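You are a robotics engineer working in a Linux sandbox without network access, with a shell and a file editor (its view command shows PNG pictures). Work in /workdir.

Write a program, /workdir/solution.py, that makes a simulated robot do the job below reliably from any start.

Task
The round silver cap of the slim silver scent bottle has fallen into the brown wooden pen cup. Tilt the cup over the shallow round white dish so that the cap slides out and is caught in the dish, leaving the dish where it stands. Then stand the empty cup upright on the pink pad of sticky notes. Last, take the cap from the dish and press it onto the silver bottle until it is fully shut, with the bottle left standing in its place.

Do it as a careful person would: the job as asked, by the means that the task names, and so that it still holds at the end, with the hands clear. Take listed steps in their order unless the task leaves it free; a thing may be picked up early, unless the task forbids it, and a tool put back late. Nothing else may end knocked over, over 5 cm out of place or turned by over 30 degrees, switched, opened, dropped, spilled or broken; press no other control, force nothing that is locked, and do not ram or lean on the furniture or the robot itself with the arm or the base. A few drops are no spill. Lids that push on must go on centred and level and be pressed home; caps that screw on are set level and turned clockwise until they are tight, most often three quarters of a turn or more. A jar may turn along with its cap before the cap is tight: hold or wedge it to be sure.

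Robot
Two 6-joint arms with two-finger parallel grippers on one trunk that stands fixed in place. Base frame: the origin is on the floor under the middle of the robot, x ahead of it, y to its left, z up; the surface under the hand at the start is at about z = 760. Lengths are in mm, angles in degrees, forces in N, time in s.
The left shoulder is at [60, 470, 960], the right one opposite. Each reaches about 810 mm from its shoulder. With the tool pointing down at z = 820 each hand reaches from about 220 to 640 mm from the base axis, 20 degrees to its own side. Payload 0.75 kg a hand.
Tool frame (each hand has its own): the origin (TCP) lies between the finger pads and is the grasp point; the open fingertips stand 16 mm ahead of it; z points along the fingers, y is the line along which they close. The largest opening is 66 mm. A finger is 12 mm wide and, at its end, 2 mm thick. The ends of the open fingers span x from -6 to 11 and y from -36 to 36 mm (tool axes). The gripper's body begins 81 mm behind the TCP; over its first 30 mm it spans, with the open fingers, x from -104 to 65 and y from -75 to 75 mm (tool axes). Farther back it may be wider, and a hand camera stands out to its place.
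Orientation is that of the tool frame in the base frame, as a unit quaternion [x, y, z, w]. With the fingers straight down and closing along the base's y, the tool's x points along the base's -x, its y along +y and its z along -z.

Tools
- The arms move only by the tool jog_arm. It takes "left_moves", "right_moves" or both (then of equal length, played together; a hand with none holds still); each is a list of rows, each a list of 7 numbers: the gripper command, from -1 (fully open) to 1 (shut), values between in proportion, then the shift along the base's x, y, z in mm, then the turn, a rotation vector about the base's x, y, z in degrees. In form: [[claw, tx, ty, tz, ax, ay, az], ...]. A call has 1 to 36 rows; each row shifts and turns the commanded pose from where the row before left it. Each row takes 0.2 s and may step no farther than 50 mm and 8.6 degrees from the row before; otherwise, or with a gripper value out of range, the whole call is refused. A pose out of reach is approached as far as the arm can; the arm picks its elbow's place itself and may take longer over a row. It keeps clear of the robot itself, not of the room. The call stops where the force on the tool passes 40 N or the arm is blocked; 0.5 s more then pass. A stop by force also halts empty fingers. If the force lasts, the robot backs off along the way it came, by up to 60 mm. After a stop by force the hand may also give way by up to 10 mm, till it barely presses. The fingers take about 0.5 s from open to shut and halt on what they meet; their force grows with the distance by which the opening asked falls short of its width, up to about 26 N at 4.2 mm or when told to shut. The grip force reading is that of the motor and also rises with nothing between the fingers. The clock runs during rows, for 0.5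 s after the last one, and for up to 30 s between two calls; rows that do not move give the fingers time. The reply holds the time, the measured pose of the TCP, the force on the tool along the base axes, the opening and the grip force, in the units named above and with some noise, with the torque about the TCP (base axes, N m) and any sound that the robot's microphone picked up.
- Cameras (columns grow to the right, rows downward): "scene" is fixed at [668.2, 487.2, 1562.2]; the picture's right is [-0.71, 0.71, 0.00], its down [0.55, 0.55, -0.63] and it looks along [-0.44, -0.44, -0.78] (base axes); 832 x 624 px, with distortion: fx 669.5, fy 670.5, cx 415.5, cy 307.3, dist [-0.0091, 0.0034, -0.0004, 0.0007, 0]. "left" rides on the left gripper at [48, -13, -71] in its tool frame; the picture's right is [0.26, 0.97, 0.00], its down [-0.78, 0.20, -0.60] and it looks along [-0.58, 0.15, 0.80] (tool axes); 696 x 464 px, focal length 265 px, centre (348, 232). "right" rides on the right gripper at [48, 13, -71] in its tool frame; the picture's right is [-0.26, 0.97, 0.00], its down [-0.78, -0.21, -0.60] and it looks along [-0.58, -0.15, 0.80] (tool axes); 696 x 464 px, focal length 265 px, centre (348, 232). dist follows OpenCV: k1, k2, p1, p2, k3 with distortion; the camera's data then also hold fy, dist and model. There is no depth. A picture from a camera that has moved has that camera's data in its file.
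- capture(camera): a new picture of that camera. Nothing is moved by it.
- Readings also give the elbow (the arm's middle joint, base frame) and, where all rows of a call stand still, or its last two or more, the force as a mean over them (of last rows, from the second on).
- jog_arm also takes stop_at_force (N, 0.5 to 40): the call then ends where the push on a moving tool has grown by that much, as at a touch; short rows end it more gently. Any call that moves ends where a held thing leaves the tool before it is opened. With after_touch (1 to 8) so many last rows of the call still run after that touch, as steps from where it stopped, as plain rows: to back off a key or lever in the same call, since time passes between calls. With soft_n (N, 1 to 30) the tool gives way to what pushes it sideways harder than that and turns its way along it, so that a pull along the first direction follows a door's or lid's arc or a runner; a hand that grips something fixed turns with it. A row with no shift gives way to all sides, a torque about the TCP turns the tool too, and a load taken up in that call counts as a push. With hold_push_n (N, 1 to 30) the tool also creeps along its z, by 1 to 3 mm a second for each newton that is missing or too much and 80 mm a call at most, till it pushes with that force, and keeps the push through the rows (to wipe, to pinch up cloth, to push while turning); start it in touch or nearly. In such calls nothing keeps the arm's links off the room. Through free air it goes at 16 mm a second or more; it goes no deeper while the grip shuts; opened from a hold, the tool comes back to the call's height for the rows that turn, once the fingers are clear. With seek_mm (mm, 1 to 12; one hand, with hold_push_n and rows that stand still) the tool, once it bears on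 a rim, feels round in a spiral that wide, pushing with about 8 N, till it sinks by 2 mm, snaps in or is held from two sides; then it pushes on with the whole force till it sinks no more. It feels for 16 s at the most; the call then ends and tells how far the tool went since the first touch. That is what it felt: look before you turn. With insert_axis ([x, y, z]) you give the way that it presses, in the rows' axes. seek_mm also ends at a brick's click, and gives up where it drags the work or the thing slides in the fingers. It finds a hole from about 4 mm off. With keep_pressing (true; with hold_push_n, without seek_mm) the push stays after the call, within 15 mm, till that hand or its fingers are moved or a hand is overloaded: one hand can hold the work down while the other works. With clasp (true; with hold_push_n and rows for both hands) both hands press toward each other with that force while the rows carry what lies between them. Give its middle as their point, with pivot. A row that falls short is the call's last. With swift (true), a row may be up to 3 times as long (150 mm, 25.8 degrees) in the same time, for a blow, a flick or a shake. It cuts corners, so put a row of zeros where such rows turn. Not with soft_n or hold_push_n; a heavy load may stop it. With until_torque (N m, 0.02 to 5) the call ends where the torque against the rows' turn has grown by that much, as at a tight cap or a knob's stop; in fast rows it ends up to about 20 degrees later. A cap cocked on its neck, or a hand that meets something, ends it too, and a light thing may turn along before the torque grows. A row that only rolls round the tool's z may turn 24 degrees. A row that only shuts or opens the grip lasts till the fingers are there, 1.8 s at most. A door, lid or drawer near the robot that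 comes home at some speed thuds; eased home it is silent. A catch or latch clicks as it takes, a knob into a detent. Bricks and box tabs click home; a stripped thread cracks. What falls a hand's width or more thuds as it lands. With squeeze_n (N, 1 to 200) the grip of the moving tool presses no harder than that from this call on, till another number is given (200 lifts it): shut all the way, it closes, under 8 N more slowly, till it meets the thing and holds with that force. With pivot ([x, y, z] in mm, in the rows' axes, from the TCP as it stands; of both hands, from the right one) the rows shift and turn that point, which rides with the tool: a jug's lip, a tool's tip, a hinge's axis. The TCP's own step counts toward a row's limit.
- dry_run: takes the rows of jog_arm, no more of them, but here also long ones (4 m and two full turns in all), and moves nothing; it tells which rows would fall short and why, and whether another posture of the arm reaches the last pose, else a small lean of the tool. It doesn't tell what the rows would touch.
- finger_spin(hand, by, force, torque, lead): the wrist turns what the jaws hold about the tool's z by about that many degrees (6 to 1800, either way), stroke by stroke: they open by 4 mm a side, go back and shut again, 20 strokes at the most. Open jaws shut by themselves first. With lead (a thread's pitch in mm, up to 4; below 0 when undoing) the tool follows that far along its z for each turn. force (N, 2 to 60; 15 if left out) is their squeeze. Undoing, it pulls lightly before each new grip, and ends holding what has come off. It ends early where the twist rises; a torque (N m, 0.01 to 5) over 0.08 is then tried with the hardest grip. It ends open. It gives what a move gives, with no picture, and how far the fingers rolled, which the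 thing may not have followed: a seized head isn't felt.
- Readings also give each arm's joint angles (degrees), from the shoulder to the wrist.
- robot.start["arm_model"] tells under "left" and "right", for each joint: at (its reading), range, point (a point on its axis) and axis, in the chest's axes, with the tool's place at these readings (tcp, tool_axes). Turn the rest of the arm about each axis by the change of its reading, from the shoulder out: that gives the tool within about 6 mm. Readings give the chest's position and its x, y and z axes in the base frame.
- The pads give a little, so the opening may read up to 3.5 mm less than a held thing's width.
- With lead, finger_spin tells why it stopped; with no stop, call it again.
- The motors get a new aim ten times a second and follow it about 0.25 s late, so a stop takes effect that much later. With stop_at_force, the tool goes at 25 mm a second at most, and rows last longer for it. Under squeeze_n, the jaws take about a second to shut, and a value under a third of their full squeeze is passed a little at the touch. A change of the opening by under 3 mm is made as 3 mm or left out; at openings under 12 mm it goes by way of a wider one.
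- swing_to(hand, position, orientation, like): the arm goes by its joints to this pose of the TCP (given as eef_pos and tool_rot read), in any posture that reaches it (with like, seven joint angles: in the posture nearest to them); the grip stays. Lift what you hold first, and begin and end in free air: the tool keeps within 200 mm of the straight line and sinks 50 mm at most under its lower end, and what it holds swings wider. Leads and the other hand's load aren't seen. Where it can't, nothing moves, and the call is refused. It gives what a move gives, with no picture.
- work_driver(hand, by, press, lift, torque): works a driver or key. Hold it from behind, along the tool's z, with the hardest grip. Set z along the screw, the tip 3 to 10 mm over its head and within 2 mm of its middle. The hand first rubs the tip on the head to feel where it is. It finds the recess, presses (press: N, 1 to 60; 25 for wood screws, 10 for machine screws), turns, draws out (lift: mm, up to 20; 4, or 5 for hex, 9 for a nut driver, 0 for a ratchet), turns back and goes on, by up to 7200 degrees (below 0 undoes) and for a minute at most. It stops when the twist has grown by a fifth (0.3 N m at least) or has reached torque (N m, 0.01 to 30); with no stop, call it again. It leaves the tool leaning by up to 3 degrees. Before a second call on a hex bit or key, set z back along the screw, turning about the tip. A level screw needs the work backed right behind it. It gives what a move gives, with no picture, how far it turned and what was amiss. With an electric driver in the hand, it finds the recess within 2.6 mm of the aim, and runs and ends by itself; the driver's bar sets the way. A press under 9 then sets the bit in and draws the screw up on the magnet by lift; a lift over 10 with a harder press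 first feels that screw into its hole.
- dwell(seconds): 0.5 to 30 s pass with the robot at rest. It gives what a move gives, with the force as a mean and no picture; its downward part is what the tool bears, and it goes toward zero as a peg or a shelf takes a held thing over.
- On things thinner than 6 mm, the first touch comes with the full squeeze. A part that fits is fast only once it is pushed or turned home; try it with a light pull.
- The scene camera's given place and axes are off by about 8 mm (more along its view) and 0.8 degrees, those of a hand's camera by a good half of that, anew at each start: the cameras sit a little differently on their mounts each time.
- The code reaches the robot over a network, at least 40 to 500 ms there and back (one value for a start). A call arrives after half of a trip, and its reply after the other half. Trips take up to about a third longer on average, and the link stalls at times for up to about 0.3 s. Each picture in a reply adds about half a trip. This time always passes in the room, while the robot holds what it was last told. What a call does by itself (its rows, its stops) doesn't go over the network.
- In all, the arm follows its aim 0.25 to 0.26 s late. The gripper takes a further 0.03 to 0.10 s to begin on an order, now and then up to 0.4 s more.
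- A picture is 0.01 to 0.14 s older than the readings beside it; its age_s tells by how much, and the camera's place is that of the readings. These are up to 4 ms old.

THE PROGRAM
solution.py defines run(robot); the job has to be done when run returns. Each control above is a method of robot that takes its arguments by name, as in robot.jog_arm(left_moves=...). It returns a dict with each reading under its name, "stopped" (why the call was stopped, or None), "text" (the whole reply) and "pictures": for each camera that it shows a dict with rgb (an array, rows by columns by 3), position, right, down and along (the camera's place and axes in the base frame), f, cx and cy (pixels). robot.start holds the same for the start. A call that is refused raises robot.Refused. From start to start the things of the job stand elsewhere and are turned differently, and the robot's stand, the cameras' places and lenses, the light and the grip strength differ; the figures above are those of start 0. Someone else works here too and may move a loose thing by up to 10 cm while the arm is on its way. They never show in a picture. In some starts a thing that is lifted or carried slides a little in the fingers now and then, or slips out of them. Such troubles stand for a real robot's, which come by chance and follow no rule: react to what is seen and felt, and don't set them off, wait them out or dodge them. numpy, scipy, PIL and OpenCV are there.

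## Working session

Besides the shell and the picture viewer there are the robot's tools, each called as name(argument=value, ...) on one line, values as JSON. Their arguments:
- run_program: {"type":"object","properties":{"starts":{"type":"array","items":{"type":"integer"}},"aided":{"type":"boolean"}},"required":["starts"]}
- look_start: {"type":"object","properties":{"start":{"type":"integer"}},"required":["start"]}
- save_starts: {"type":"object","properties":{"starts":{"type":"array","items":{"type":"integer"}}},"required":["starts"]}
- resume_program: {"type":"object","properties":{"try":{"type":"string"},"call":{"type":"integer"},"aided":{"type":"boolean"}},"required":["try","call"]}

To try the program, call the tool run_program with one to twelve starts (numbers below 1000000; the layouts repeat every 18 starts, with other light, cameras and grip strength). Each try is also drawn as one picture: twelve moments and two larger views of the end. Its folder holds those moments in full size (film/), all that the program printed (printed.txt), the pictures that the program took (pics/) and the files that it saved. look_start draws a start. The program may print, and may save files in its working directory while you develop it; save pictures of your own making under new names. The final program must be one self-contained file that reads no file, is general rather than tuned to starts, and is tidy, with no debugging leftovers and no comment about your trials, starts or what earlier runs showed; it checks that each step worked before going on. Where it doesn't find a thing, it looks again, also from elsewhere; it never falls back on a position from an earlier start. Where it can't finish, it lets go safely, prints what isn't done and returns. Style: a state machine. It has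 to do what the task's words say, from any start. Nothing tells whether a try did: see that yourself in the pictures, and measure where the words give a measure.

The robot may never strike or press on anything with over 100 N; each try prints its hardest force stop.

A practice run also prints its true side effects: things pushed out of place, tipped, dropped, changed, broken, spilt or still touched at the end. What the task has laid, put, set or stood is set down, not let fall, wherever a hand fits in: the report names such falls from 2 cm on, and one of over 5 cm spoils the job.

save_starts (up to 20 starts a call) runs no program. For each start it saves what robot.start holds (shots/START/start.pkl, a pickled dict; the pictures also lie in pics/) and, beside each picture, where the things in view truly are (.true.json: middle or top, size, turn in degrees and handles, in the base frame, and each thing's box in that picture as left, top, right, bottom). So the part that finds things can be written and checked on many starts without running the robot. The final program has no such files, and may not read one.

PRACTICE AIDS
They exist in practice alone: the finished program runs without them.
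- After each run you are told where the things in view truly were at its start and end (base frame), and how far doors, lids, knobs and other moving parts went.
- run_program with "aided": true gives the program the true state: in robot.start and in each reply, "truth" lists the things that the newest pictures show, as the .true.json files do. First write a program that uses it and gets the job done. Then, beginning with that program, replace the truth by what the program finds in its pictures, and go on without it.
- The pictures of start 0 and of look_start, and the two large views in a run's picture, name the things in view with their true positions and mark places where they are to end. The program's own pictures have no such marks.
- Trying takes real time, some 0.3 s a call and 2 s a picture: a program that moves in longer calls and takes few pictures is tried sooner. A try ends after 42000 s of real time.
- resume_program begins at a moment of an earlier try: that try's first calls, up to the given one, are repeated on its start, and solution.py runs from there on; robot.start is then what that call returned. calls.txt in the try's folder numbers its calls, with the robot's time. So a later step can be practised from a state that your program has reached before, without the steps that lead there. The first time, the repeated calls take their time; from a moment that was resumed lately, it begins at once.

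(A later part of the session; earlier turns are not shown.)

```bash
cd /workdir; cat src/e_room.py src/f_plans.py
```

```text
# ---------------------------------------------------------------- keeping clear

def finger_corners(opening):
    """Sets of points on both fingers in the tool's frame, each with the room that it needs."""
    depths = np.array([16, 8, 0, -8, -16, -27, -38, -50, -70])
    sides = np.interp(depths, [-70, -25, 16], [-28, -17, -3]), np.interp(depths, [-70, -15, 16], [28, 14.5, 8.5])
    faces = np.interp(depths, [-70, -25, -10], [6, 4, 0]), np.interp(depths, [-50, -15, 16], [30, 15.5, 2.5])
    points = np.vstack([np.c_[x, sign * (opening / 2 + y), depths] for x in sides for y in faces for sign in (1, -1)])
    needs = np.interp(points[:, 2], [-50, -15, 16], [8, 4, 1])
    return [(points[needs == need], need) for need in np.unique(needs)]


class Load:
    """A held thing, its pose in the tool's frame, and how well that fitted the last picture."""

    def __init__(self, shape, frame, fit=math.inf):
        self.shape, self.frame, self.fit = shape, frame, fit
        rings = np.linspace(0, shape.height, 2 + int(shape.height / 20))
        radii = np.interp(rings, shape.profile[:, 1], shape.profile[:, 0])
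        self.points = carry(frame, np.vstack([shape.hull] + [ring_points(r, z, 12)[0] for r, z in zip(radii, rings)]))


class Room:
    """What a hand has to keep clear of: the table, the robot's own deck, the things of the job,
    the unknown clutter that may stand farther off than back, and balls that cover the other arm."""
    DECK_EDGE, DECK_TOP = 195.0, 835.0
    LOW_CLUTTER, TALL_CLUTTER = 12.0, 130.0

    def __init__(self, things, back, balls=()):
        self.things = {shape: inverse(frame) for shape, frame in things.items()}
        self.back, self.balls = back, balls

    def gaps(self, points, skip=()):
        """How near the points come to each obstacle."""
        x, z = points[..., 0], points[..., 2]
        found = {"table": z - TABLE, "deck": np.maximum(x - self.DECK_EDGE, z - self.DECK_TOP),
                 "clutter": np.maximum(self.back - x, z - TABLE - self.TALL_CLUTTER)}
        found |= {shape: shape.distance(carry(into, points)) for shape, into in self.things.items() if shape not in skip}
        if self.balls:
            found["arm"] = np.array([np.linalg.norm(points - middle, axis=-1) - radius for middle, radius in self.balls])
        return {obstacle: float(gaps.min()) for obstacle, gaps in found.items()}

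    def margins(self, arm, path, opening=66.0, load=None, touching=()):
        """The room to spare from each obstacle along a path; fingers and load may meet the things in touching."""
        links = [arm.links(posture) for posture in path]
        tools = np.array([tool for _, _, tool in links])

        def placed(points):
            return points @ tools[:, :3, :3].transpose(0, 2, 1) + tools[:, None, :3, 3]

        parts = [(np.array([np.linspace(wrist, elbow, 8) for elbow, wrist, _ in links]), 45, ())]
        parts += [(placed(points), need, touching) for points, need in finger_corners(opening)]
        parts += [(placed(load.points), 0, touching)] if load else []
        spare = {obstacle: gap - (self.LOW_CLUTTER if obstacle == "table" else 8)
                 for obstacle, gap in self.gaps(placed(arm.body)).items()}
        for points, need, skip in parts:
            for obstacle, gap in self.gaps(points, skip).items():
                spare[obstacle] = min(spare[obstacle], gap - need)
        return spare

    def clearance(self, *arguments, **options):
        return min(self.margins(*arguments, **options).values())


def raised(arm, posture, lift):
    """A posture with the tool higher up, drawn in towards the shoulder as far as need be."""
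    frame = arm.forward(posture)
    inward = unit((arm.shoulder - arm.links(posture)[1]) * [1, 1, 0])
    for draw in (0, 20, 50):
        found = arm.posture(shifted(frame, UP * lift + inward * draw), posture)
        if found is not None:
            return found
    return posture - [0, lift / 8, 0, 0, 0, 0]


def route(arm, room, start, goal, opening=66.0, load=None, steepest=180.0):
    """A path through free air, over whatever is in the way, or None. It comes
    close to an obstacle only if its ends do, and leans the load by steepest at most."""
    ends = room.margins(arm, [start, goal], opening, load)
    best, best_merit = None, -math.inf
    for first, last in ((0, 0), (40, 0), (0, 40), (40, 40), (100, 0), (0, 100), (100, 40), (40, 100), (100, 100),
                        (170, 100), (100, 170), (170, 170)):
        corners = [start, *[raised(arm, p, lift) for p, lift in ((start, first), (goal, last)) if lift], goal]
        path = [posture for a, b in zip(corners, corners[1:]) for posture in blend(a, b)]
        leans = [angle_between((arm.forward(p) @ load.frame)[:3, 2], UP) for p in path] if load else [0]
        spare = room.margins(arm, path, opening, load)
        if max(leans) > max(steepest, leans[0] + 3) or any(spare[each] < min(ends[each] - 2, 6) for each in ends):
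            continue
        midway = room.margins(arm, path[3:-3], opening, load) if len(path) > 6 else ends
        lack = (sum(max(0.0, min(ends[each] - 2, 35) - spare[each]) for each in ends)
                + sum(max(0.0, 35 - gap) for gap in midway.values()) * (len(path) > 6))
        if -lack - 0.15 * len(path) > best_merit:
            best, best_merit = path, -lack - 0.15 * len(path)
            if lack < 1:
                break
    return best


# ---------------------------------------------------------------- plans

POURING_TILTS = (50, 70, 90, 100, 110, 120, 130, 138, 146, 153)
CAP_HOLDS = {0: 4, 12: 1, 25: 0, 37: 1, 47: 3, 55: 6}
HOOKING_LEAN, SLANT = 17.0, 0.4
BERTH = 10.0


class Move:
    """A straight approach that an arm can make: its postures, its first and last pose, and its merit."""

    def __init__(self, arm, path, spare, berth):
        self.arm, self.path, self.spare = arm, path, spare
        self.start, self.end = arm.forward(path[0]), arm.forward(path[-1])
        leeway = min(arm.leeway(posture) for posture in path)
        wrist = min(abs(posture[4]) for posture in path)
        stretch = max(0.0, *(66 - posture[2] for posture in path))
        twist = abs(path[-1][3]) + abs(path[-1][5])
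        self.merit = (min(spare, 8) + 0.6 * min(berth, 30) - 18
                      + 0.3 * min(leeway, 30) + 0.5 * min(wrist, 25) - 0.3 * stretch - 0.01 * twist)


def feasible(arm, room, frames, opening, load=None, touching=(), least=0.0):
    """The better way for an arm to run through the poses with room to spare, or None.
    Things that topple get a wider berth."""
    if not arm.postures(frames[-1], 8):
        return None
    moves, margins = [], None
    for start in arm.postures(frames[0], 6):
        path = arm.trace(frames[1:], start, 6)
        if path is not None and min(abs(posture[4]) for posture in [start, *path]) > arm.STRAIGHT_WRIST + 2:
            margins = margins or room.margins(arm, [start, *path], opening, load, touching)
            berth = min(margins.get(shape, 30) if shape not in touching else 30 for shape in (CUP, BOTTLE, CAPPED))
            if min(margins.values()) < least or berth < BERTH:
                return None
            moves.append(Move(arm, [start, *path], min(margins.values()), berth))
    return best_of(moves)


def best_of(plans):
    return max((plan for plan in plans if plan), key=lambda plan: plan.merit, default=None)


def cup_approach(grasp, axis=UP):
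    inward = unit(grasp[:3, 2] - axis * (grasp[:3, 2] @ axis))
    return [shifted(grasp, axis * rise - inward * back) for back, rise in ((92, 20), (55, 7), (25, 2), (0, 0))]


def cup_grasps(arm, room, cup):
    """Grasps from the side, low down where the cup is slim, with the fingers on two of its corners."""
    for side, skew, (pitch, height) in itertools.product(range(6), (0, -5, 5), ((36, 30), (33, 34), (40, 32))):
        axes = aim(60 * side + skew, pitch)
        grasp = cup @ pose(UP * height - axes @ [3, 0, 4], axes)
        if grasp[2, 2] > -0.5:
            continue
        move = feasible(arm, room, cup_approach(grasp, cup[:3, 2]), 66, touching=[CUP])
        if move and arm.trace([shifted(grasp, UP * 20)], move.path[-1], 6):
            move.merit -= 0.5 * abs(skew) + 0.2 * abs(pitch - 35)
            yield move


def stood(load, foot, heading, lean):
    """The tool's pose, of the given heading, at which the held cup stands on a foot, leaning away from the hand."""
    axes = align(load.frame[:3, 2], foot[:3, 2])
    axes = turn(foot[:3, 2] * wrap(heading - heading_of(axes[:, 2]))) @ axes
    axes = turn(about_z(heading)[:, 1] * lean) @ axes
    return pose(foot[:3, 3] + UP * 0.3 * abs(lean) - axes @ load.frame[:3, 3], axes)


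def pad_top(pad):
    return shifted(pad, pad[:3, 2] * PAD.height)


def cup_stand(arm, room, load, foot):
    """How to set the held cup down and draw the hand away, beginning where the camera sees the place past the cup.
    If the cup has turned so far that the hand would meet the table, it is set down with a lean and rights itself."""
    for lean in (0, 5, 10, 15):
        moves = []
        for heading in arm.radial(foot[:3, 3]) + np.arange(-75, 76, 15):
            down = stood(load, foot, heading, lean)
            for cost, start in ((0, (-40, 80, 35)), (0, (-40, -80, 35)), (8, (-55, 0, 32))):
                frames = [shifted(down, about_z(heading) @ shift) for shift in (start, UP * 22, UP)]
                move = feasible(arm, room, frames, 54, load, touching=[PAD], least=-1.0)
                away = move and arm.trace(cup_approach(down)[::-1], move.path[-1], 6)
                if away and room.clearance(arm, away) > -2 and min(abs(step[4]) for step in away) > arm.STRAIGHT_WRIST:
                    move.heading, move.lean, move.merit = heading, lean, move.merit - cost
                    moves.append(move)
        if moves:
            return best_of(moves)
    return None


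def free_spots(room, near):
    """Places on the table where the cup can stand well clear of the other things, the nearest first."""
    spots = [np.r_[near[:2], TABLE], *block((340, 500), (-200, 280), (TABLE, TABLE), 40)]
    free = [spot for spot in spots if all(shape.distance(carry(into, spot + UP * 5)) > 55 for shape, into in room.things.items())]
    return [pose(spot) for spot in sorted(free, key=lambda spot: size(spot - near))]


def tipped(load, heading, pitch, side, tilt):
    """The tool's axes at which the held cup leans by tilt, rolled over to the given side."""
    axis = load.frame[:3, 2]
    lowest = min(pitch, 178 - tilt - math.degrees(math.asin(-axis[2])))
    down = math.radians(lowest)
    cosine = (math.cos(math.radians(tilt)) + axis[2] * math.sin(down)) / (math.hypot(*axis[:2]) * math.cos(down))
    return aim(heading, lowest, side * math.degrees(math.acos(np.clip(cosine, -1, 1))) - heading_of(-axis))


def cup_pour(arm, room, load, dish):
    """A roll of the cup through POURING_TILTS, with its lip low over the dish and aimed at its middle."""
    mouth = carry(load.frame, UP * CUP.height)
    moves = []
    radial = arm.radial(dish[:3, 3])
    for heading, pitch, side in itertools.product(radial + np.arange(-60, 61, 15), (0, 11, 22), (1, -1)):
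        frames, heights = [], []
        for tilt in POURING_TILTS:
            axes = tipped(load, heading, pitch, side, tilt)
            axis = axes @ load.frame[:3, 2]
            lip = axes @ mouth + unit(axis * axis[2] - UP) * 25
            height = np.interp(tilt, [50, 90, 110], [150, 65, 42])
            frame = pose(dish[:3, 3] - unit(axis * [1, 1, 0]) * 28 + UP * height - lip, axes)
            points = carry(frame, np.vstack([arm.body, load.points]))
            for _ in range(3):
                rise = max(0.0, 12 - min(room.gaps(points, [BOTTLE]).values()))
                frame, points, height = shifted(frame, UP * rise), points + UP * rise, height + rise
            frames.append(frame)
            heights.append(height)
        move = feasible(arm, room, frames, 54, load, least=-1.0)
        if move:
            move.merit -= 0.3 * heights[-5] + heights[-2]
            moves.append(move)
    return best_of(moves)


def overlook(arm, room, place):
    """A pose from which the hand's camera looks down on a place, past the fingers."""
    moves = []
    for swing, pitch in itertools.product((0, -25, 25), (85, 72, 58, 45)):
        axes = aim(arm.radial(place) + swing, pitch)
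        move = feasible(arm, room, [pose(place + UP * 20 - axes @ [-15, 0, 70], axes)], 66, least=5)
        if move:
            move.merit += 0.15 * pitch
            moves.append(move)
    return best_of(moves)


def lookout(arm, room, place):
    """A pose, higher than any of the things, from which the hand's camera sees the table round a place."""
    radial = arm.radial(place)
    frames = (pose(place + about_z(radial) @ [-back, 0, 200], aim(radial, 80)) for back in (170, 220, 270))
    return next(filter(None, (feasible(arm, room, [frame], 66, least=5) for frame in frames)), None)


def cap_hold(heading, pitch, roll, depth=8.0):
    """The tool's pose in the frame of the cap that it holds."""
    axes = aim(heading, pitch, roll)
    return pose(UP * 24 - axes @ [3, 0, depth], axes)


def cap_approach(grasp):
    return [shifted(grasp, -grasp[:3, 2] * back) for back in (60, 35, 18, 8, 0)]


def cap_grasps(arm, room, cap, pitch, roll, least=-0.5):
    """Grasps from which the upright cap would be held at this pitch and roll of the tool."""
    for heading in range(0, 360, 10):
        if (cap @ cap_hold(heading, pitch, roll))[2, 2] > -0.55:
            continue
        for opening, depth, cost in ((42, 8, 0), (35, 8, 2), (35, 11, 5)):
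            grasp = cap @ cap_hold(heading, pitch, roll, depth)
            move = feasible(arm, room, cap_approach(grasp), opening, least=least)
            if move:
                move.opening = opening
                move.merit -= cost + 12 * abs(grasp[2, 1])
                yield move
                break


def on_bottle(load, bottle, heading, height, lean=0.0):
    """The tool's pose, of the given heading, at which the held cap's foot is at a height over the bottle's neck
    and the cap leans away from the hand. A leaning cap comes down aslant, so that its rim hooks over the neck."""
    axes = align(load.frame[:3, 2], bottle[:3, 2])
    axes = turn(bottle[:3, 2] * wrap(heading - heading_of(axes[:, 1]) + 90)) @ axes
    ahead, left, _ = about_z(heading).T
    axes = turn(left * lean) @ axes
    foot = carry(bottle, UP * (NECK + height)) + (ahead + 0.25 * left) * SLANT * height * lean / HOOKING_LEAN
    return pose(foot - axes @ load.frame[:3, 3], axes)


def cap_descent(arm, load, bottle, heading):
    """Poses from beside the bottle, where the camera sees it past the cap, to over its nozzle."""
    over = on_bottle(load, bottle, heading, 24, HOOKING_LEAN)
    beside = pose(carry(bottle, UP * 95) - over[:3, :3] @ [15, 42 * arm.sign, 85], over[:3, :3])
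    nearer = shifted(over, (beside - over)[:3, 3] * [0.45, 0.45, 0])
    return [beside, nearer, over]


def cap_fitting(arm, room, load, bottle):
    """How to hook the held cap over the bottle's neck, level it and draw the hand away."""
    if load.frame[0, 2] > -0.35 or load.frame[2, 2] > 0.25:
        return None
    moves = []
    for heading in arm.radial(bottle[:3, 3]) + np.arange(0, 360, 12):
        frames = cap_descent(arm, load, bottle, heading)
        frames += [on_bottle(load, bottle, heading, -8, lean) for lean in (HOOKING_LEAN, 8, 0)]
        move = feasible(arm, room, frames, 40, touching=[BOTTLE], least=3)
        away = move and arm.trace(cap_approach(move.end)[::-1], move.path[-1], 4)
        if away and room.clearance(arm, away, touching=[BOTTLE]) > 0:
            move.heading = heading
            moves.append(move)
    return best_of(moves)


def cap_holds(arm, room, bottle):
    """The pitches at which an arm could hold the cap and put it on the bottle, with their merits."""
    fittings = {pitch: cap_fitting(arm, room, Load(CAP, inverse(cap_hold(0, pitch, 0))), bottle) for pitch in CAP_HOLDS}
    return {pitch: fitting.merit - CAP_HOLDS[pitch] for pitch, fitting in fittings.items() if fitting}


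def cap_plan(arm, room, cap, holds):
    """The best grasp of the cap in one of the holds."""
    plans = []
    for pitch, merit in holds.items():
        grasp = best_of(cap_grasps(arm, room, cap, pitch, 0))
        if grasp:
            grasp.merit += merit
            plans.append(grasp)
    return best_of(plans)


def laid(load, dish, heading, dip):
    """The steepest pose of the tool at which the held cap lies in the middle of the dish, along a heading."""
    axis = aim(heading, dip)[:, 2]
    axes = align(load.frame[:3, 2], axis)
    axes = align(np.cross(axis, axes[:, 2]), np.cross(axis, -UP)) @ axes @ load.frame[:3, :3]
    return resting(pose(dish[:3, 3] - axes @ CAP.middle, axes), dish) @ inverse(load.frame)


def handiness(arms, room, dish, bottle):
    """How well a cap that lies in the middle of the dish can be taken to the bottle, by its heading."""
    holds = {arm: cap_holds(arm, room, bottle) for arm in arms}
    headings, merits = range(0, 360, 15), []
    for heading in headings:
        axes = aim(heading, 0)
        cap = resting(pose(dish[:3, 3] - axes @ CAP.middle, axes), dish)
        plan = best_of(cap_plan(arm, room, cap, holds[arm]) for arm in arms)
        merits.append(plan.merit if plan else -60)
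    smooth = (np.roll(merits, 1) + merits + np.roll(merits, -1)) / 3
    return {heading: merit for heading, merit, own in zip(headings, smooth, merits) if own > -60}


def cap_laying(arm, room, load, dish, handy):
    """How to lay the held cap down in the dish along one of the handy headings."""
    moves = []
    for heading, dip in itertools.product(handy, (0, 15, 30, -15, -30)):
        down = laid(load, dish, heading, dip)
        move = feasible(arm, room, [shifted(down, UP * rise) for rise in (45, 20, 1)], 36, least=-0.5)
        if move and arm.trace(cap_approach(down)[::-1], move.path[-1], 4):
            move.heading, move.dip = heading, dip
            move.merit += handy[heading] - 0.3 * abs(dip)
            moves.append(move)
    return best_of(moves)


def cap_turning(arm, room, cap, dish, handy, least):
    """The best grasp of a cap that lies awkwardly, from which it can be laid down better."""
    plans = []
    for pitch, roll in itertools.product((0, 25, -25, 50, -45, -60), (0, 180)):
        grasp = best_of(cap_grasps(arm, room, cap, pitch, roll, least))
        laying = grasp and cap_laying(arm, room, Load(CAP, inverse(grasp.end) @ cap), dish, handy)
        if laying:
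            grasp.merit += laying.merit
            plans.append(grasp)
    return best_of(plans)


def watch_post(arm, room, bottle, across):
    """A pose from which the free hand's camera sees the bottle, looking across the given heading."""
    moves = []
    for swing, pitch, distance in itertools.product(range(-45, 46, 15), (40, 48, 56), (165, 195, 235)):
        axes = aim(arm.radial(bottle[:3, 3]) + swing, pitch)
        sight = axes @ unit(np.array([-0.5, -0.15 * arm.sign, 0.85]))
        frame = pose(carry(bottle, UP * NECK) - sight * distance - axes @ [48, 13 * arm.sign, -71], axes)
        apart = abs(wrap(heading_of(sight) - across))
        move = 50 < apart < 135 and feasible(arm, room, [frame], 66, least=5)
        if move:
            move.merit -= 0.2 * distance + 0.2 * abs(apart - 95) + 0.5 * pitch
            moves.append(move)
    return best_of(moves)


def over_cap(bottle, axes, height):
    """The tool's pose at which the shut fingertips are at a height over the middle of the cap on the bottle."""
    return pose(carry(bottle, UP * (CAPPED.height + height)) - axes @ [4.5, 0, 16], axes)


def cap_press(arm, room, bottle):
    """How to come down on the cap with the shut fingertips, as steeply as the arm can."""
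    moves = []
    for pitch in (86, 78, 70, 62, 54):
        axes = aim(arm.radial(bottle[:3, 3]), pitch)
        frames = [over_cap(bottle, axes, height) for height in (40, 20, 0, -30)]
        move = feasible(arm, room, frames, 0, touching=[CAPPED], least=3)
        if move:
            move.merit += 0.3 * pitch
            moves.append(move)
    return best_of(moves)
```

```bash
cd /workdir; cat src/g_find.py src/h_table.py src/i_gauge.py
```

```text
# ---------------------------------------------------------------- finding things

GOOD_FIT = {CUP: 0.6, DISH: 0.62, PAD: 0.5, BOTTLE: 0.5, CAP: 0.5, CAPPED: 0.42}
NAMES = {CUP: "cup", DISH: "dish", PAD: "pad", BOTTLE: "bottle", CAP: "cap", CAPPED: "bottle"}
CAP_GLITTER = 0.66


class Sighting:
    """A pose fitted to a picture, how well it fits, and how much of the outline was in sight."""

    def __init__(self, view, shape, frame):
        self.frame = frame
        self.fit, self.share = view.agreement(shape, frame)
        self.merit = self.fit * math.sqrt(self.share)


def standing(frame):
    """The same place and turn, upright on the table."""
    axes = align(frame[:3, 2], UP) @ frame[:3, :3]
    return pose((*frame[:2, 3], TABLE), axes)


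def colour_fits(view, shape, frame):
    """Whether the thing has its own colour, judged against the table round about."""
    inner = view.region(carry(frame, shape.middle + (shape.hull - shape.middle) * 0.75)) * view.free
    if not inner.any():
        return False
    red, green, blue = (np.median(view.image[inner > 0], 0) + 2) / view.white
    if shape is CUP:
        return red > 1.3 * green and green < 0.55
    if shape is PAD:
        return red > 1.14 * green and blue > 1.05 * green and green > 0.2
    return 0.88 < red / green < 1.2 and 0.88 < blue / green < 1.05 and green > (0.55 if shape is DISH else 0.3)


def turns_of(shape, step=15):
    return [about_z(angle) for angle in range(0, 360 // shape.sides, step)] if isinstance(shape, Prism) else [np.eye(3)]


def search(view, shape, near=None, middle_height=None, turns=None):
    """Sightings of a thing anywhere on the near part of the table, or round a place; best first."""
    level = TABLE + (middle_height or shape.middle[2])
    spacing = 56 if view.fixed else 36
    rows, columns = view.free.shape
    seeds = []
    for pixel in itertools.product(range(spacing // 2, columns, spacing), range(spacing // 2, rows, spacing)):
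        place = view.at_height(np.array(pixel), level)
        margin = spacing * min(size(place - view.eye), 1200 if view.fixed else 400) / view.focal[0]
        if on_work_area(place, margin) and (near is None or size(place[:2] - near[:2]) < 140 + margin):
            seeds += [pose(place - axes @ shape.middle, axes) for axes in turns or turns_of(shape)]
    found = []
    for seed in sweep(view, shape, seeds, spacing // 2 + 3, 200, 1.0):
        middle = carry(seed, shape.middle)
        seed = shifted(seed, view.at_height(view.pixels(middle), level) - middle)
        known = any(size(seed[:2, 3] - sighting.frame[:2, 3]) < 12 for sighting in found)
        if not known and on_work_area(seed[:3, 3]) and colour_fits(view, shape, seed):
            prior = Prior(seed, [12, 12, 3], 0.7) if view.fixed and not turns else Prior(seed, [15, 15, 8], 2.5)
            found.append(Sighting(view, shape, refine([view], shape, seed, prior, (4, 3, 2, 1.5))))
            if len(found) == 12:
                break
    return sorted(found, key=lambda sighting: -sighting.merit)


def on_work_area(place, margin=0.0):
    return 215 - margin < place[0] < 740 + margin and -400 - margin < place[1] < 700 + margin


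def track(view, shape, guess, place, tilt, pivot=None, kind=Sighting):
    """The best sighting near a guess that may be off by about place mm and tilt degrees."""
    if place > 8:
        shifts = [shift for shift in block((-36, 36), (-36, 36), (0, 0), 12) if size(shift) <= 2 * place]
        best = max((track(view, shape, shifted(guess, shift), 6, tilt, pivot, kind) for shift in shifts),
                   key=lambda each: each.merit - 0.002 * size((each.frame - guess)[:3, 3] * [1, 1, 2]))
        return max(best, track(view, shape, best.frame, 4, 2, pivot, kind), key=lambda each: each.merit)
    prior = Prior(guess, place, tilt, pivot)
    middle = prior.centre(shape, guess)
    distance = size(middle - view.eye)
    reach = int(np.clip(2 * place * view.focal[0] / distance, 6, 90))
    depths = np.linspace(-1.5 * place, 1.5 * place, 1 + 2 * int(1.5 * place / (0.03 * distance) + 0.5))
    seeds = [shifted(guess, unit(middle - view.eye) * (depth - depths.mean())) for depth in depths]
    if shape is CUP:
        seeds += [seed @ pose(axes=about_z(angle)) for seed in seeds for angle in (-15, 15)]
    sightings = [kind(view, shape, refine([view], shape, seed, prior))
                 for seed in [guess, *sweep(view, shape, seeds, reach, 4)]]
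    return max(sightings, key=lambda each: each.merit - 0.01 * size(prior.misfit(shape, each.frame)) ** 2)


def could_be_held(shape, frame):
    """Whether a pose in the tool's frame lies between the fingertips, and clear of the palm and the camera."""
    pinch, palm, camera = shape.distance(carry(inverse(frame), [(3, 0, 8), (0, 0, -72), (48, 0, -71)]))
    return pinch < 4 and min(palm, camera) > 0 and abs(carry(frame, UP * 25)[1]) < 7


def follow_load(arm, view):
    """Measures anew how the held thing sits in the fingers, between which it may have slid and turned."""
    shape, tool, guess = arm.load.shape, arm.tool, arm.held
    if arm.opening < shape.radius:
        raise Setback(f"the {NAMES[shape]} has slipped out of the fingers")

    def fitted(seeds):
        found = [Sighting(view, shape, refine([view], shape, seed, Prior(seed, 4, 4))) for seed in seeds]
        return sorted((each for each in found if could_be_held(shape, inverse(tool) @ each.frame)),
                      key=lambda each: 0.02 * abs(carry(inverse(tool) @ each.frame, UP * 25)[1]) - each.merit)

    seen = track(view, shape, guess, 2, 3)
    if seen.fit < arm.load.fit - 0.06:
        pinch = carry(tool, [3, 0, 6])
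        guesses = [guess]
        if shape is CAP and seen.fit < GOOD_FIT[CAP]:
            guesses.append(turned(guess, turn(tool[:3, 1] * 180), carry(guess, CAP.middle)))
        seeds = [shifted(turned(each, turn(tool[:3, 1] * angle), pinch), unit(pinch - view.eye) * depth)
                 for each in guesses for angle in range(-42, 43, 7) for depth in range(-12, 13, 4)]
        seeds = [seed for seed in sweep(view, shape, seeds, 55, 200) if could_be_held(shape, inverse(tool) @ seed)]
        others = fitted(each.frame for each in fitted(seeds[:30])[:4])
        if others and others[0].merit > seen.merit + 0.03:
            seen = others[0]
    note("load", seen, difference(arm.load.frame, inverse(tool) @ seen.frame), arm.opening)
    if seen.fit > GOOD_FIT[shape] - 0.1 and could_be_held(shape, inverse(tool) @ seen.frame):
        arm.load = Load(shape, inverse(tool) @ seen.frame, seen.fit)


def resting(frame, dish):
    """The cap raised or lowered until it touches the dish, or the table that the dish stands on."""
    points = carry(inverse(dish) @ frame, CAP.hull)
    radii = np.hypot(points[:, 0], points[:, 1])
    return shifted(frame, UP * (np.where(radii < DISH.radius, DISH.surface(radii), 0) - points[:, 2]).max())


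def at_rest(frame, dish):
    """The nearest pose in which the cap stays put: on one end, or on its side with both ends borne."""
    middle, axis = carry(frame, CAP.middle), frame[:3, 2]
    level = unit(axis * [1, 1, 0])
    radii = np.array([size((middle + level * end - dish[:3, 3])[:2]) for end in (-17, 17)])
    foot, top = np.where(radii < DISH.radius, DISH.surface(radii + 2), 0)
    rest = UP * axis[2] if abs(axis[2]) > 0.8 else level * 34 + UP * (top - foot)
    return resting(turned(frame, align(axis, rest), middle), dish)


def reversed_cap(frame):
    return turned(frame, turn(frame[:3, 0] * 180), carry(frame, CAP.middle))


def glitter_spot(view, dish, near, within):
    """The place round near where most of a cap-sized patch glitters, and that share of the patch."""
    level = dish[2, 3] + 21
    steps = np.arange(-within, within + 1, 2.0)
    places = np.array([(near[0] + x, near[1] + y, level) for x in steps for y in steps if math.hypot(x, y) <= within])
    places = places[view.depths(places) > 40]
    places = places[view.shows(view.pixels(places))]
    if not len(places):
        return near, 0.0
    scale = view.focal[0] / view.depths(places).mean()
    columns, rows = view.pixels(places).round().astype(int).T
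    core, wide = (cv2.GaussianBlur(view.glitter * view.free, (0, 0), width * scale)[rows, columns] for width in (5, 10))
    best = np.argmax(core + wide)
    return places[best], float(core[best])


def cap_cover(view, frame):
    """The glitter that the cap's silhouette takes in, less the smooth ground; near 1 at best."""
    rings = carry(frame, CAP.hull).reshape(len(CAP.profile), -1, 3)
    inside = np.max([view.region(np.vstack(pair)) for pair in zip(rings, rings[1:])], 0) * view.free > 0
    return float((2 * view.glitter[inside] - 1).sum() * (view.depths(rings[3]).mean() / view.focal[0]) ** 2 / 760)


class GlitteringSighting(Sighting):
    """A sighting of the cap against smooth ground, where the glitter counts as well as the edges."""

    def __init__(self, view, shape, frame):
        super().__init__(view, shape, frame)
        self.merit += cap_cover(view, frame)


def search_cap(view, dish, spot):
    """The best sighting of the cap at a spot, among the ways in which it can rest there."""
    reach = int(9 * view.focal[0] / view.depths(spot))

    def lowered(frame, depth=0.0):
        middle, rest = carry(frame, CAP.middle), at_rest(frame, dish)
        place = view.at_height(view.pixels(middle), carry(rest, CAP.middle)[2] + depth)
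        return pose(place - rest[:3, :3] @ CAP.middle, rest[:3, :3])

    def fitted(seed):
        seen = GlitteringSighting(view, CAP, refine([view], CAP, seed, Prior(seed, [6, 6, 3], 7)))
        seen.merit -= 0.015 * max(0.0, angle_between(seen.frame[:3, 2], at_rest(seen.frame, dish)[:3, 2]) - 10)
        return seen

    lies = [aim(0, -90), aim(0, 90)] + [aim(heading, 0) for heading in range(0, 360, 10)]
    seeds = [lowered(pose(spot - axes @ CAP.middle, axes), depth) for axes in lies for depth in (-4, 0, 4)]
    seeds = sorted(sweep(view, CAP, seeds, reach, 200, 1.2),
                   key=lambda seed: -view.agreement(CAP, seed)[0] - cap_cover(view, seed))[:20]
    found = sorted(map(fitted, [*seeds, *(lowered(reversed_cap(seed)) for seed in seeds[:8])]), key=lambda each: -each.merit)
    return best_of(found + [fitted(lowered(each.frame, depth)) for each in found[:3] for depth in (-5, 0, 5)])


# ---------------------------------------------------------------- what stands where

class Layout:
    """The places of the things that are not in a hand. The scene camera sees them all with much
    the same error, which is learnt whenever a hand camera measures one of them from close by."""
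    CUP_LYING = [aim(heading, -5.7) for heading in range(0, 360, 15)]

    def __init__(self, rig):
        self.rig = rig
        self.places = {}
        self.error, self.farthest = np.zeros(3), 400.0

    def __getitem__(self, shape):
        if shape not in self.places:
            raise Setback(f"the {NAMES[shape]} has not been found")
        return self.places[shape]

    def room(self, balls=(), without=None):
        self.farthest = max([self.farthest, *(frame[0, 3] for frame in self.places.values())])
        return Room({shape: frame for shape, frame in self.places.items() if shape is not without},
                    self.farthest + 90, balls)

    def room_for(self, arm):
        other = self.rig.other(arm)
        return self.room(other.balls(other.joints))

    def correct(self, shift):
        self.error += shift
        self.places = {each: shifted(place, shift) for each, place in self.places.items()}

    def measured(self, shape, frame):
        """Takes in a close measurement of a thing that has not moved."""
        self.correct((frame[:3, 3] - self.places[shape][:3, 3]) * [1, 1, 0])

    def scene(self):
        """A picture of the scene camera with the arms, and what they hold, masked out."""
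        view = View(self.rig.picture("scene"))
        view.camera = shifted(view.camera, self.error)
        for arm in self.rig.arms:
            for part in arm.parts():
                view.hide(part, 8)
        return view

    def find(self, view, shape, near=None):
        """Looks for a thing and notes its place. Gives whether it was found beyond doubt."""
        sightings = search(view, shape, near)
        note("find", NAMES[shape], *sightings[:2])
        if sightings and sightings[0].merit > GOOD_FIT[shape]:
            self.places[shape] = standing(sightings[0].frame)
            return True
        if shape is CUP:
            sightings = search(view, CUP, near, 29.0, self.CUP_LYING)
            if sightings and sightings[0].merit > GOOD_FIT[CUP] - 0.1:
                self.places[CUP] = sightings[0].frame
                return True
        return False

    def recheck(self, view):
        """Follows things that were moved, and gives them."""
        moved = []
        for shape, before in list(self.places.items()):
            if view.agreement(shape, before)[1] < 0.5:
                continue
            seen = track(view, shape, before, 5, 0.7)
            if seen.fit > GOOD_FIT[shape] - 0.1 and size(seen.frame[:2, 3] - before[:2, 3]) < 14:
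                continue
            if self.find(view, shape, before[:3, 3]) and size(self.places[shape][:2, 3] - before[:2, 3]) > 10:
                moved.append(shape)
        note("moved", [NAMES[shape] for shape in moved])
        return moved

    def strays(self, view, before):
        """Places that glitter now and did not before, away from the known things; likeliest first."""
        for shape, frame in self.places.items():
            view.hide(carry(frame, shape.hull), 3)
        gain = cv2.GaussianBlur((view.glitter - before.glitter) * view.free * before.free, (0, 0), 5)
        places = []
        while len(places) < 3:
            _, height, _, spot = cv2.minMaxLoc(gain)
            if height < 0.35:
                break
            cv2.circle(gain, spot, 30, 0.0, -1)
            place = view.at_height(np.array(spot), TABLE + 13)
            if on_work_area(place):
                places.append(place)
                note("stray", place, height)
        return places


# ---------------------------------------------------------------- the cap over the bottle

class Gauge:
    """Keeps track of the bottle as the hand that holds the cap has to aim at it. That hand's camera
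    measures well across its line of sight; the other hand's camera, once posted, supplies the depth."""
    LEAST_FIT = 0.42

    def __init__(self, holder, bottle, heading):
        self.holder, self.bottle, self.heading = holder, bottle, heading
        self.watcher = self.watched = None

    @property
    def foot(self):
        """Where the cap's foot is from the top of the bottle's neck."""
        return self.holder.held[:3, 3] - carry(self.bottle, UP * NECK)

    def target(self, height, lean=HOOKING_LEAN):
        return on_bottle(self.holder.load, self.bottle, self.heading, height, lean)

    def post(self, watcher):
        seen = track(watcher.look(), BOTTLE, standing(self.bottle), 19, 3.5)
        note("post", seen)
        if seen.fit > self.LEAST_FIT:
            self.watcher, self.watched = watcher, seen.frame

    def measure(self, doubt):
        """Measures the cap and the bottle in one picture, so that the camera's error drops out.
        Gives whether the bottle was seen."""
        view = self.holder.look()
        follow_load(self.holder, view)
        view.hide(carry(self.holder.held, CAP.hull), 2)
        seen = track(view, BOTTLE, self.bottle, doubt, 1 + doubt / 12, pivot=UP * NECK)
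        if seen.fit < self.LEAST_FIT or seen.share < 0.15:
            note("bottle", seen)
            return False
        self.bottle = seen.frame
        note("bottle", seen, self.foot)
        if self.watcher:
            self.cross_check(unit((self.bottle[:3, 3] - view.eye) * [1, 1, 0]))
        return True

    def across(self):
        """The motion that takes what the holder sees to what the watcher sees."""
        rotation = align(self.bottle[:3, 2], self.watched[:3, 2])
        return pose(carry(self.watched, UP * NECK), rotation) @ pose(-carry(self.bottle, UP * NECK))

    def cross_check(self, depth):
        view = self.watcher.look()
        fingers = [carry(self.across() @ self.holder.tool, wedge) for wedge in Fingers(self.holder.opening).wedges]
        view.hide(min(fingers, key=lambda wedge: view.depths(wedge[0])), 2)
        cap = track(view, CAP, self.across() @ self.holder.held, 2.5, 2, pivot=np.zeros(3))
        view.hide(carry(cap.frame, CAP.hull), 2)
        bottle = track(view, BOTTLE, self.watched, 2, 1, pivot=UP * NECK)
        if cap.fit > 0.3 and bottle.fit > self.LEAST_FIT:
            self.watched = bottle.frame
            sideways = unit(np.cross(bottle.frame[:3, 3] - view.eye, UP))
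            error = ((self.across() @ self.holder.held) - cap.frame)[:3, 3] @ sideways / (depth @ sideways)
            self.bottle = shifted(self.bottle, depth * np.clip(error, -4, 4))
            note("cross", cap, bottle, error, self.foot)
```

```bash
cd /workdir; sed -n 1,300p src/j_job.py
```

```text
# ---------------------------------------------------------------- the job

PARKED = np.array([0.0, -35.0, 120.0, 0.0, 80.0, 0.0])
POURED = "tilting the cap out of the cup into the dish"
STOOD = "standing the cup on the pad"
SHUT = "pressing the cap home on the bottle"


class Job:
    """The state machine. Each state is a method that checks its own result and gives the next state.
    A state that raises Setback is followed by recover, which goes on from what is not yet done."""
    MOST_SETBACKS, MOST_VISITS = 14, 12
    AIM_SHIFTS = ((0, 0), (1.3, 0), (-1.3, 0), (0, 0), (0.5, 1.2), (0.5, -1.2), (2.8, 0), (-2.8, 0))

    def __init__(self, robot):
        self.rig = Rig(robot)
        self.layout = Layout(self.rig)
        self.arm = self.rig.arms[0]
        self.done, self.cap_is_out = set(), False
        self.plan = self.gauge = self.cap = self.cup_home = self.first_view = None
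        self.aim_shifts = itertools.cycle(self.AIM_SHIFTS)
        self.visits, self.firm_presses = collections.Counter(), 0

    def run(self):
        state = self.begin
        while state:
            name = state.__name__
            self.visits[name] += 1
            note("state", name)
            try:
                if self.visits[name] > (self.MOST_SETBACKS if name in ("recover", "survey") else self.MOST_VISITS):
                    print(f"Giving up: {name} has been tried too often.")
                    break
                state = state()
            except Setback as setback:
                print(f"Setback in {name}: {setback}.")
                state = self.recover
        self.let_go()
        for step in (POURED, STOOD, SHUT):
            print("Done:" if step in self.done else "Not done:", step)

    # -- moving about

    def room(self):
        return self.layout.room_for(self.arm)

    def travel(self, goal, steepest=180.0, arm=None):
        arm = arm or self.arm
        path = route(arm, self.layout.room_for(arm), arm.joints, goal, max(arm.opening, 20), arm.load, steepest)
        if path is None:
            raise Setback(f"the {arm.name} arm has no free way")
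        arm.run(path)

    def park(self, arm):
        if np.abs(arm.joints - PARKED).max() > 7:
            self.travel(PARKED, 75, arm)

    def set_off(self, plan, otherwise, steepest=180.0):
        """Takes up a plan and goes to where it begins, with the other arm out of the way."""
        if not plan:
            raise Setback(otherwise)
        note("plan", plan)
        self.plan, self.arm = plan, plan.arm
        self.park(self.rig.other(plan.arm))
        self.travel(plan.path[0], steepest)

    def either_arm(self, planner):
        """The better of the two arms' plans; the arm that is out already has a small advantage."""
        plans = [planner(arm, self.layout.room()) for arm in self.rig.arms]
        return max(filter(None, plans), key=lambda plan: plan.merit + 4 * (plan.arm is self.arm), default=None)

    def anything_moved(self):
        return bool(self.layout.recheck(self.layout.scene()))

    def pick_up(self, shape, held, lift):
        arm = self.arm
        arm.grip(0)
        if not 1.2 * shape.radius < arm.opening < 2.4 * shape.radius:
            raise Setback(f"the fingers missed the {NAMES[shape]}")
        arm.load = Load(shape, held)
        self.layout.places.pop(shape, None)
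        arm.move(shifted(arm.tool, UP * lift), 8)
        follow_load(arm, arm.look())

    def set_down(self, support, place, target, opening):
        """Lowers the load until it touches, and lets go of it. target gives the tool's pose for a place of the support."""
        arm, best = self.arm, 0.0
        for rise, doubt in ((22, 17), (10, 5), (-4, 3)):
            view = arm.look()
            follow_load(arm, view)
            if support:
                view.hide(carry(arm.tool, arm.load.points), 4)
                seen = track(view, support, place, doubt, 2)
                note(NAMES[support], seen)
                telling = seen.share > 0.5 or seen.share > 0.15 and seen.fit > best + 0.2
                if seen.fit > GOOD_FIT[support] - 0.12 * (support is DISH) and telling:
                    place, best = seen.frame, seen.fit
                elif not best and seen.share > 0.3:
                    raise Setback(f"the {NAMES[support]} is not where it was")
            if rise > 0:
                arm.move(shifted(target(place), UP * rise), 5, within=2)
            else:
                arm.lower(shifted(target(place), UP * rise))
        note("down", arm.held[:3, 3] - place[:3, 3], arm.reading("force"))
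        thing, arm.load = arm.held, None
        arm.grip(opening)
        return thing, place

    # -- looking round

    def begin(self):
        for arm in self.rig.arms:
            arm.calibrate()
            arm.run(blend(arm.joints, PARKED, 4))
        return self.survey

    def survey(self):
        layout = self.layout
        view = layout.scene()
        self.first_view = self.first_view or view
        layout.recheck(view)
        wanted = [CUP, DISH, PAD, CAPPED if CAPPED in layout.places else BOTTLE]
        missing = [shape for shape in wanted if shape not in layout.places
                   and not (self.arm.load and self.arm.load.shape is shape) and not layout.find(view, shape)]
        for y in (-80, 140, 360) if not self.arm.load else ():
            look = missing and self.either_arm(lambda arm, room: lookout(arm, room, np.array([470.0, y, TABLE])))
            if look:
                self.set_off(look, "")
                view = self.arm.look()
                missing = [shape for shape in missing if not layout.find(view, shape)]
        return self.next_step()

    def next_step(self):
        load, places = self.arm.load, self.layout.places
        if CUP in places and PAD in places and (places[CUP][2, 2] < 0.9 or size((places[CUP] - places[PAD])[:2, 3]) > 25):
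            self.done.discard(STOOD)
        if load and load.shape is CUP:
            return self.reach_pad if self.cap_is_out else self.reach_dish
        if load:
            return self.reach_bottle if STOOD in self.done else self.lay_cap
        if not self.cap_is_out or STOOD not in self.done:
            return self.reach_cup
        if SHUT in self.done:
            return self.finish
        return self.reach_top if CAPPED in places else self.find_cap

    # -- the cup

    def cup_plan(self, cup):
        """The best grasp of the cup. An arm that can both pour and stand it is preferred; else the arms share the work."""
        layout = self.layout
        rest = layout.room(without=CUP)
        room = Room({**layout.places, CUP: cup}, rest.back)

        def planner(arm, _):
            grasp = best_of(cup_grasps(arm, room, cup))
            if not grasp:
                return None
            load = Load(CUP, inverse(grasp.end) @ cup)
            moves = [] if self.cap_is_out else [cup_pour(arm, rest, load, layout[DISH])]
            moves.append(cup_stand(arm, rest, load, pad_top(layout[PAD])))
            grasp.leads_on = bool(moves[0])
            grasp.merit += sum(move.merit if move else -cost for move, cost in zip(moves, (1000, 100)))
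            return grasp

        return self.either_arm(planner)

    def reach_cup(self):
        self.set_off(self.cup_plan(self.layout[CUP]), "no arm can take the cup")
        self.arm.grip(66)
        return self.reach_cup if self.anything_moved() else self.take_cup

    def take_cup(self):
        arm, cup = self.arm, self.layout[CUP]
        held = inverse(self.plan.end) @ cup
        for step, doubt in ((1, 19), (2, 4), (3, 3), (3, 2)):
            seen = track(arm.look(), CUP, cup, doubt, 2.5)
            note("cup", seen, difference(cup, seen.frame))
            if seen.fit < GOOD_FIT[CUP]:
                del self.layout.places[CUP]
                raise Setback("the cup is not where it was")
            cup = seen.frame
            arm.move(cup_approach(cup @ inverse(held), cup[:3, 2])[step], 8, within=2)
        self.layout.measured(CUP, cup)
        self.cup_home = cup[:3, 3]
        self.done.discard(STOOD)
        self.pick_up(CUP, held, 20)
        lean = turn_vector(align(arm.held[:3, 2], UP))
        if size(lean) > 60:
            arm.move(shifted(turned(arm.tool, turn(lean - 50 * unit(lean)), arm.tool[:3, 3]), UP * 30), 8)
        return self.next_step()

    def reach_dish(self):
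        arm = self.arm
        plan = cup_pour(arm, self.room(), arm.load, self.layout[DISH])
        if not plan:
            return self.put_cup_down
        self.set_off(plan, "", 75)
        planned = arm.held
        follow_load(arm, arm.look())
        slid = size(carry(arm.held, UP * CUP.height) - carry(planned, UP * CUP.height)) > 6
        return self.reach_dish if slid or self.anything_moved() else self.pour

    def pour(self):
        arm, path = self.arm, self.plan.path
        for tilt, posture in zip(POURING_TILTS[1:], path[1:]):
            arm.run(blend(arm.joints, posture, 2 if tilt <= 90 else 0.35))
            if tilt == 90:
                arm.settle(arm.forward(posture), 3)
            note("tilt", tilt)
        back = [raised(arm, posture, 25) for posture in path[::-1]]
        arm.run([step for a, b in zip([arm.joints, *back], back) for step in blend(a, b)])
        follow_load(arm, arm.look())
        return self.check_dish

    def check_dish(self):
        layout = self.layout
        plan = cup_stand(self.arm, self.room(), self.arm.load, pad_top(layout[PAD]))
        for posture in [plan.path[0], PARKED] if plan else [PARKED]:
            self.travel(posture)
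            view = layout.scene()
            if view.agreement(DISH, layout[DISH])[1] > 0.9:
                break
        layout.recheck(view)
        dish = track(view, DISH, layout[DISH], 5, 0.7).frame
        glitter = glitter_spot(view, dish, dish[:3, 3], 36)[1]
        note("glitter", glitter)
        if glitter > CAP_GLITTER:
            self.done.add(POURED)
        self.cap_is_out = POURED in self.done or self.visits["pour"] >= 3
        return self.next_step()

    def reach_pad(self):
        plan = cup_stand(self.arm, self.room(), self.arm.load, pad_top(self.layout[PAD]))
        if not plan:
            return self.put_cup_down
        self.set_off(plan, "")
        return self.reach_pad if self.anything_moved() else self.stand_cup

    def stand_cup(self):
        arm, plan, layout = self.arm, self.plan, self.layout
        cup, pad = self.set_down(PAD, layout[PAD], lambda pad: stood(arm.load, pad_top(pad), plan.heading, plan.lean), 66)
        arm.move(cup_approach(arm.tool)[0], 8)
        seen = track(arm.look(), CUP, pose(cup[:3, 3], align(cup[:3, 2], pad[:3, 2]) @ cup[:3, :3]), 5, 3)
        place = carry(inverse(pad_top(pad)), seen.frame[:3, 3])
        note("stood", seen, place, angle_between(seen.frame[:3, 2], pad[:3, 2]))
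        if seen.fit < GOOD_FIT[CUP]:
            raise Setback("the cup is not seen on the pad")
        layout.places[CUP] = pose(carry(pad_top(layout[PAD]), place * [1, 1, 0]), standing(seen.frame)[:3, :3])
        if np.abs(place[:2]).max() < 14 and angle_between(seen.frame[:3, 2], pad[:3, 2]) < 7:
            self.done.add(STOOD)
        return self.next_step()

    def put_cup_down(self):
        """Sets the cup on a free spot, if possible on one from which an arm can take it on."""
        arm, plans = self.arm, []
        for spot in free_spots(self.room(), self.cup_home):
            plan = cup_stand(arm, self.room(), arm.load, spot)
            onward = plan and self.cup_plan(standing(plan.end @ arm.load.frame))
            if onward:
                plan.spot, plan.merit = spot, plan.merit + onward.merit
                plans.append(plan)
                if onward.leads_on:
                    break
        self.set_off(best_of(plans), "there is no room to put the cup down")
        cup, _ = self.set_down(None, self.plan.spot, lambda foot: stood(arm.load, foot, self.plan.heading, self.plan.lean), 66)
        arm.move(cup_approach(arm.tool)[0], 8)
        self.layout.places[CUP] = standing(cup)
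        self.layout.correct(-self.layout.error / 2)
        return self.next_step()

    # -- the cap

    def look_for_cap(self, place):
        """Looks down on a place, and once more on the cap itself if that is not seen well.
        Gives whether the cap lies there, and notes how."""
        layout, seen, spot = self.layout, None, place
        for _ in range(2):
            look = self.either_arm(lambda arm, room: overlook(arm, room, np.r_[spot[:2], TABLE]))
            if not look:
                break
            self.set_off(look, "")
            view, dish = self.arm.look(), layout[DISH]
            if size(place[:2] - dish[:2, 3]) < 10:
                dish = self.measure_dish(view)
                place = dish[:3, 3]
            spot, glitter = glitter_spot(view, dish, place, 42)
            seen = glitter > CAP_GLITTER and search_cap(view, dish, spot)
            note("cap", glitter, seen, seen and seen.merit)
            if seen and seen.merit > 1.3 and seen.share > 0.98:
                break
        if not seen or seen.merit < 1.0:
            return False
        level = pose(layout[DISH][:3, 3])
        self.cap = resting(level @ inverse(dish) @ seen.frame, level)
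        return True

    def measure_dish(self, view):
```

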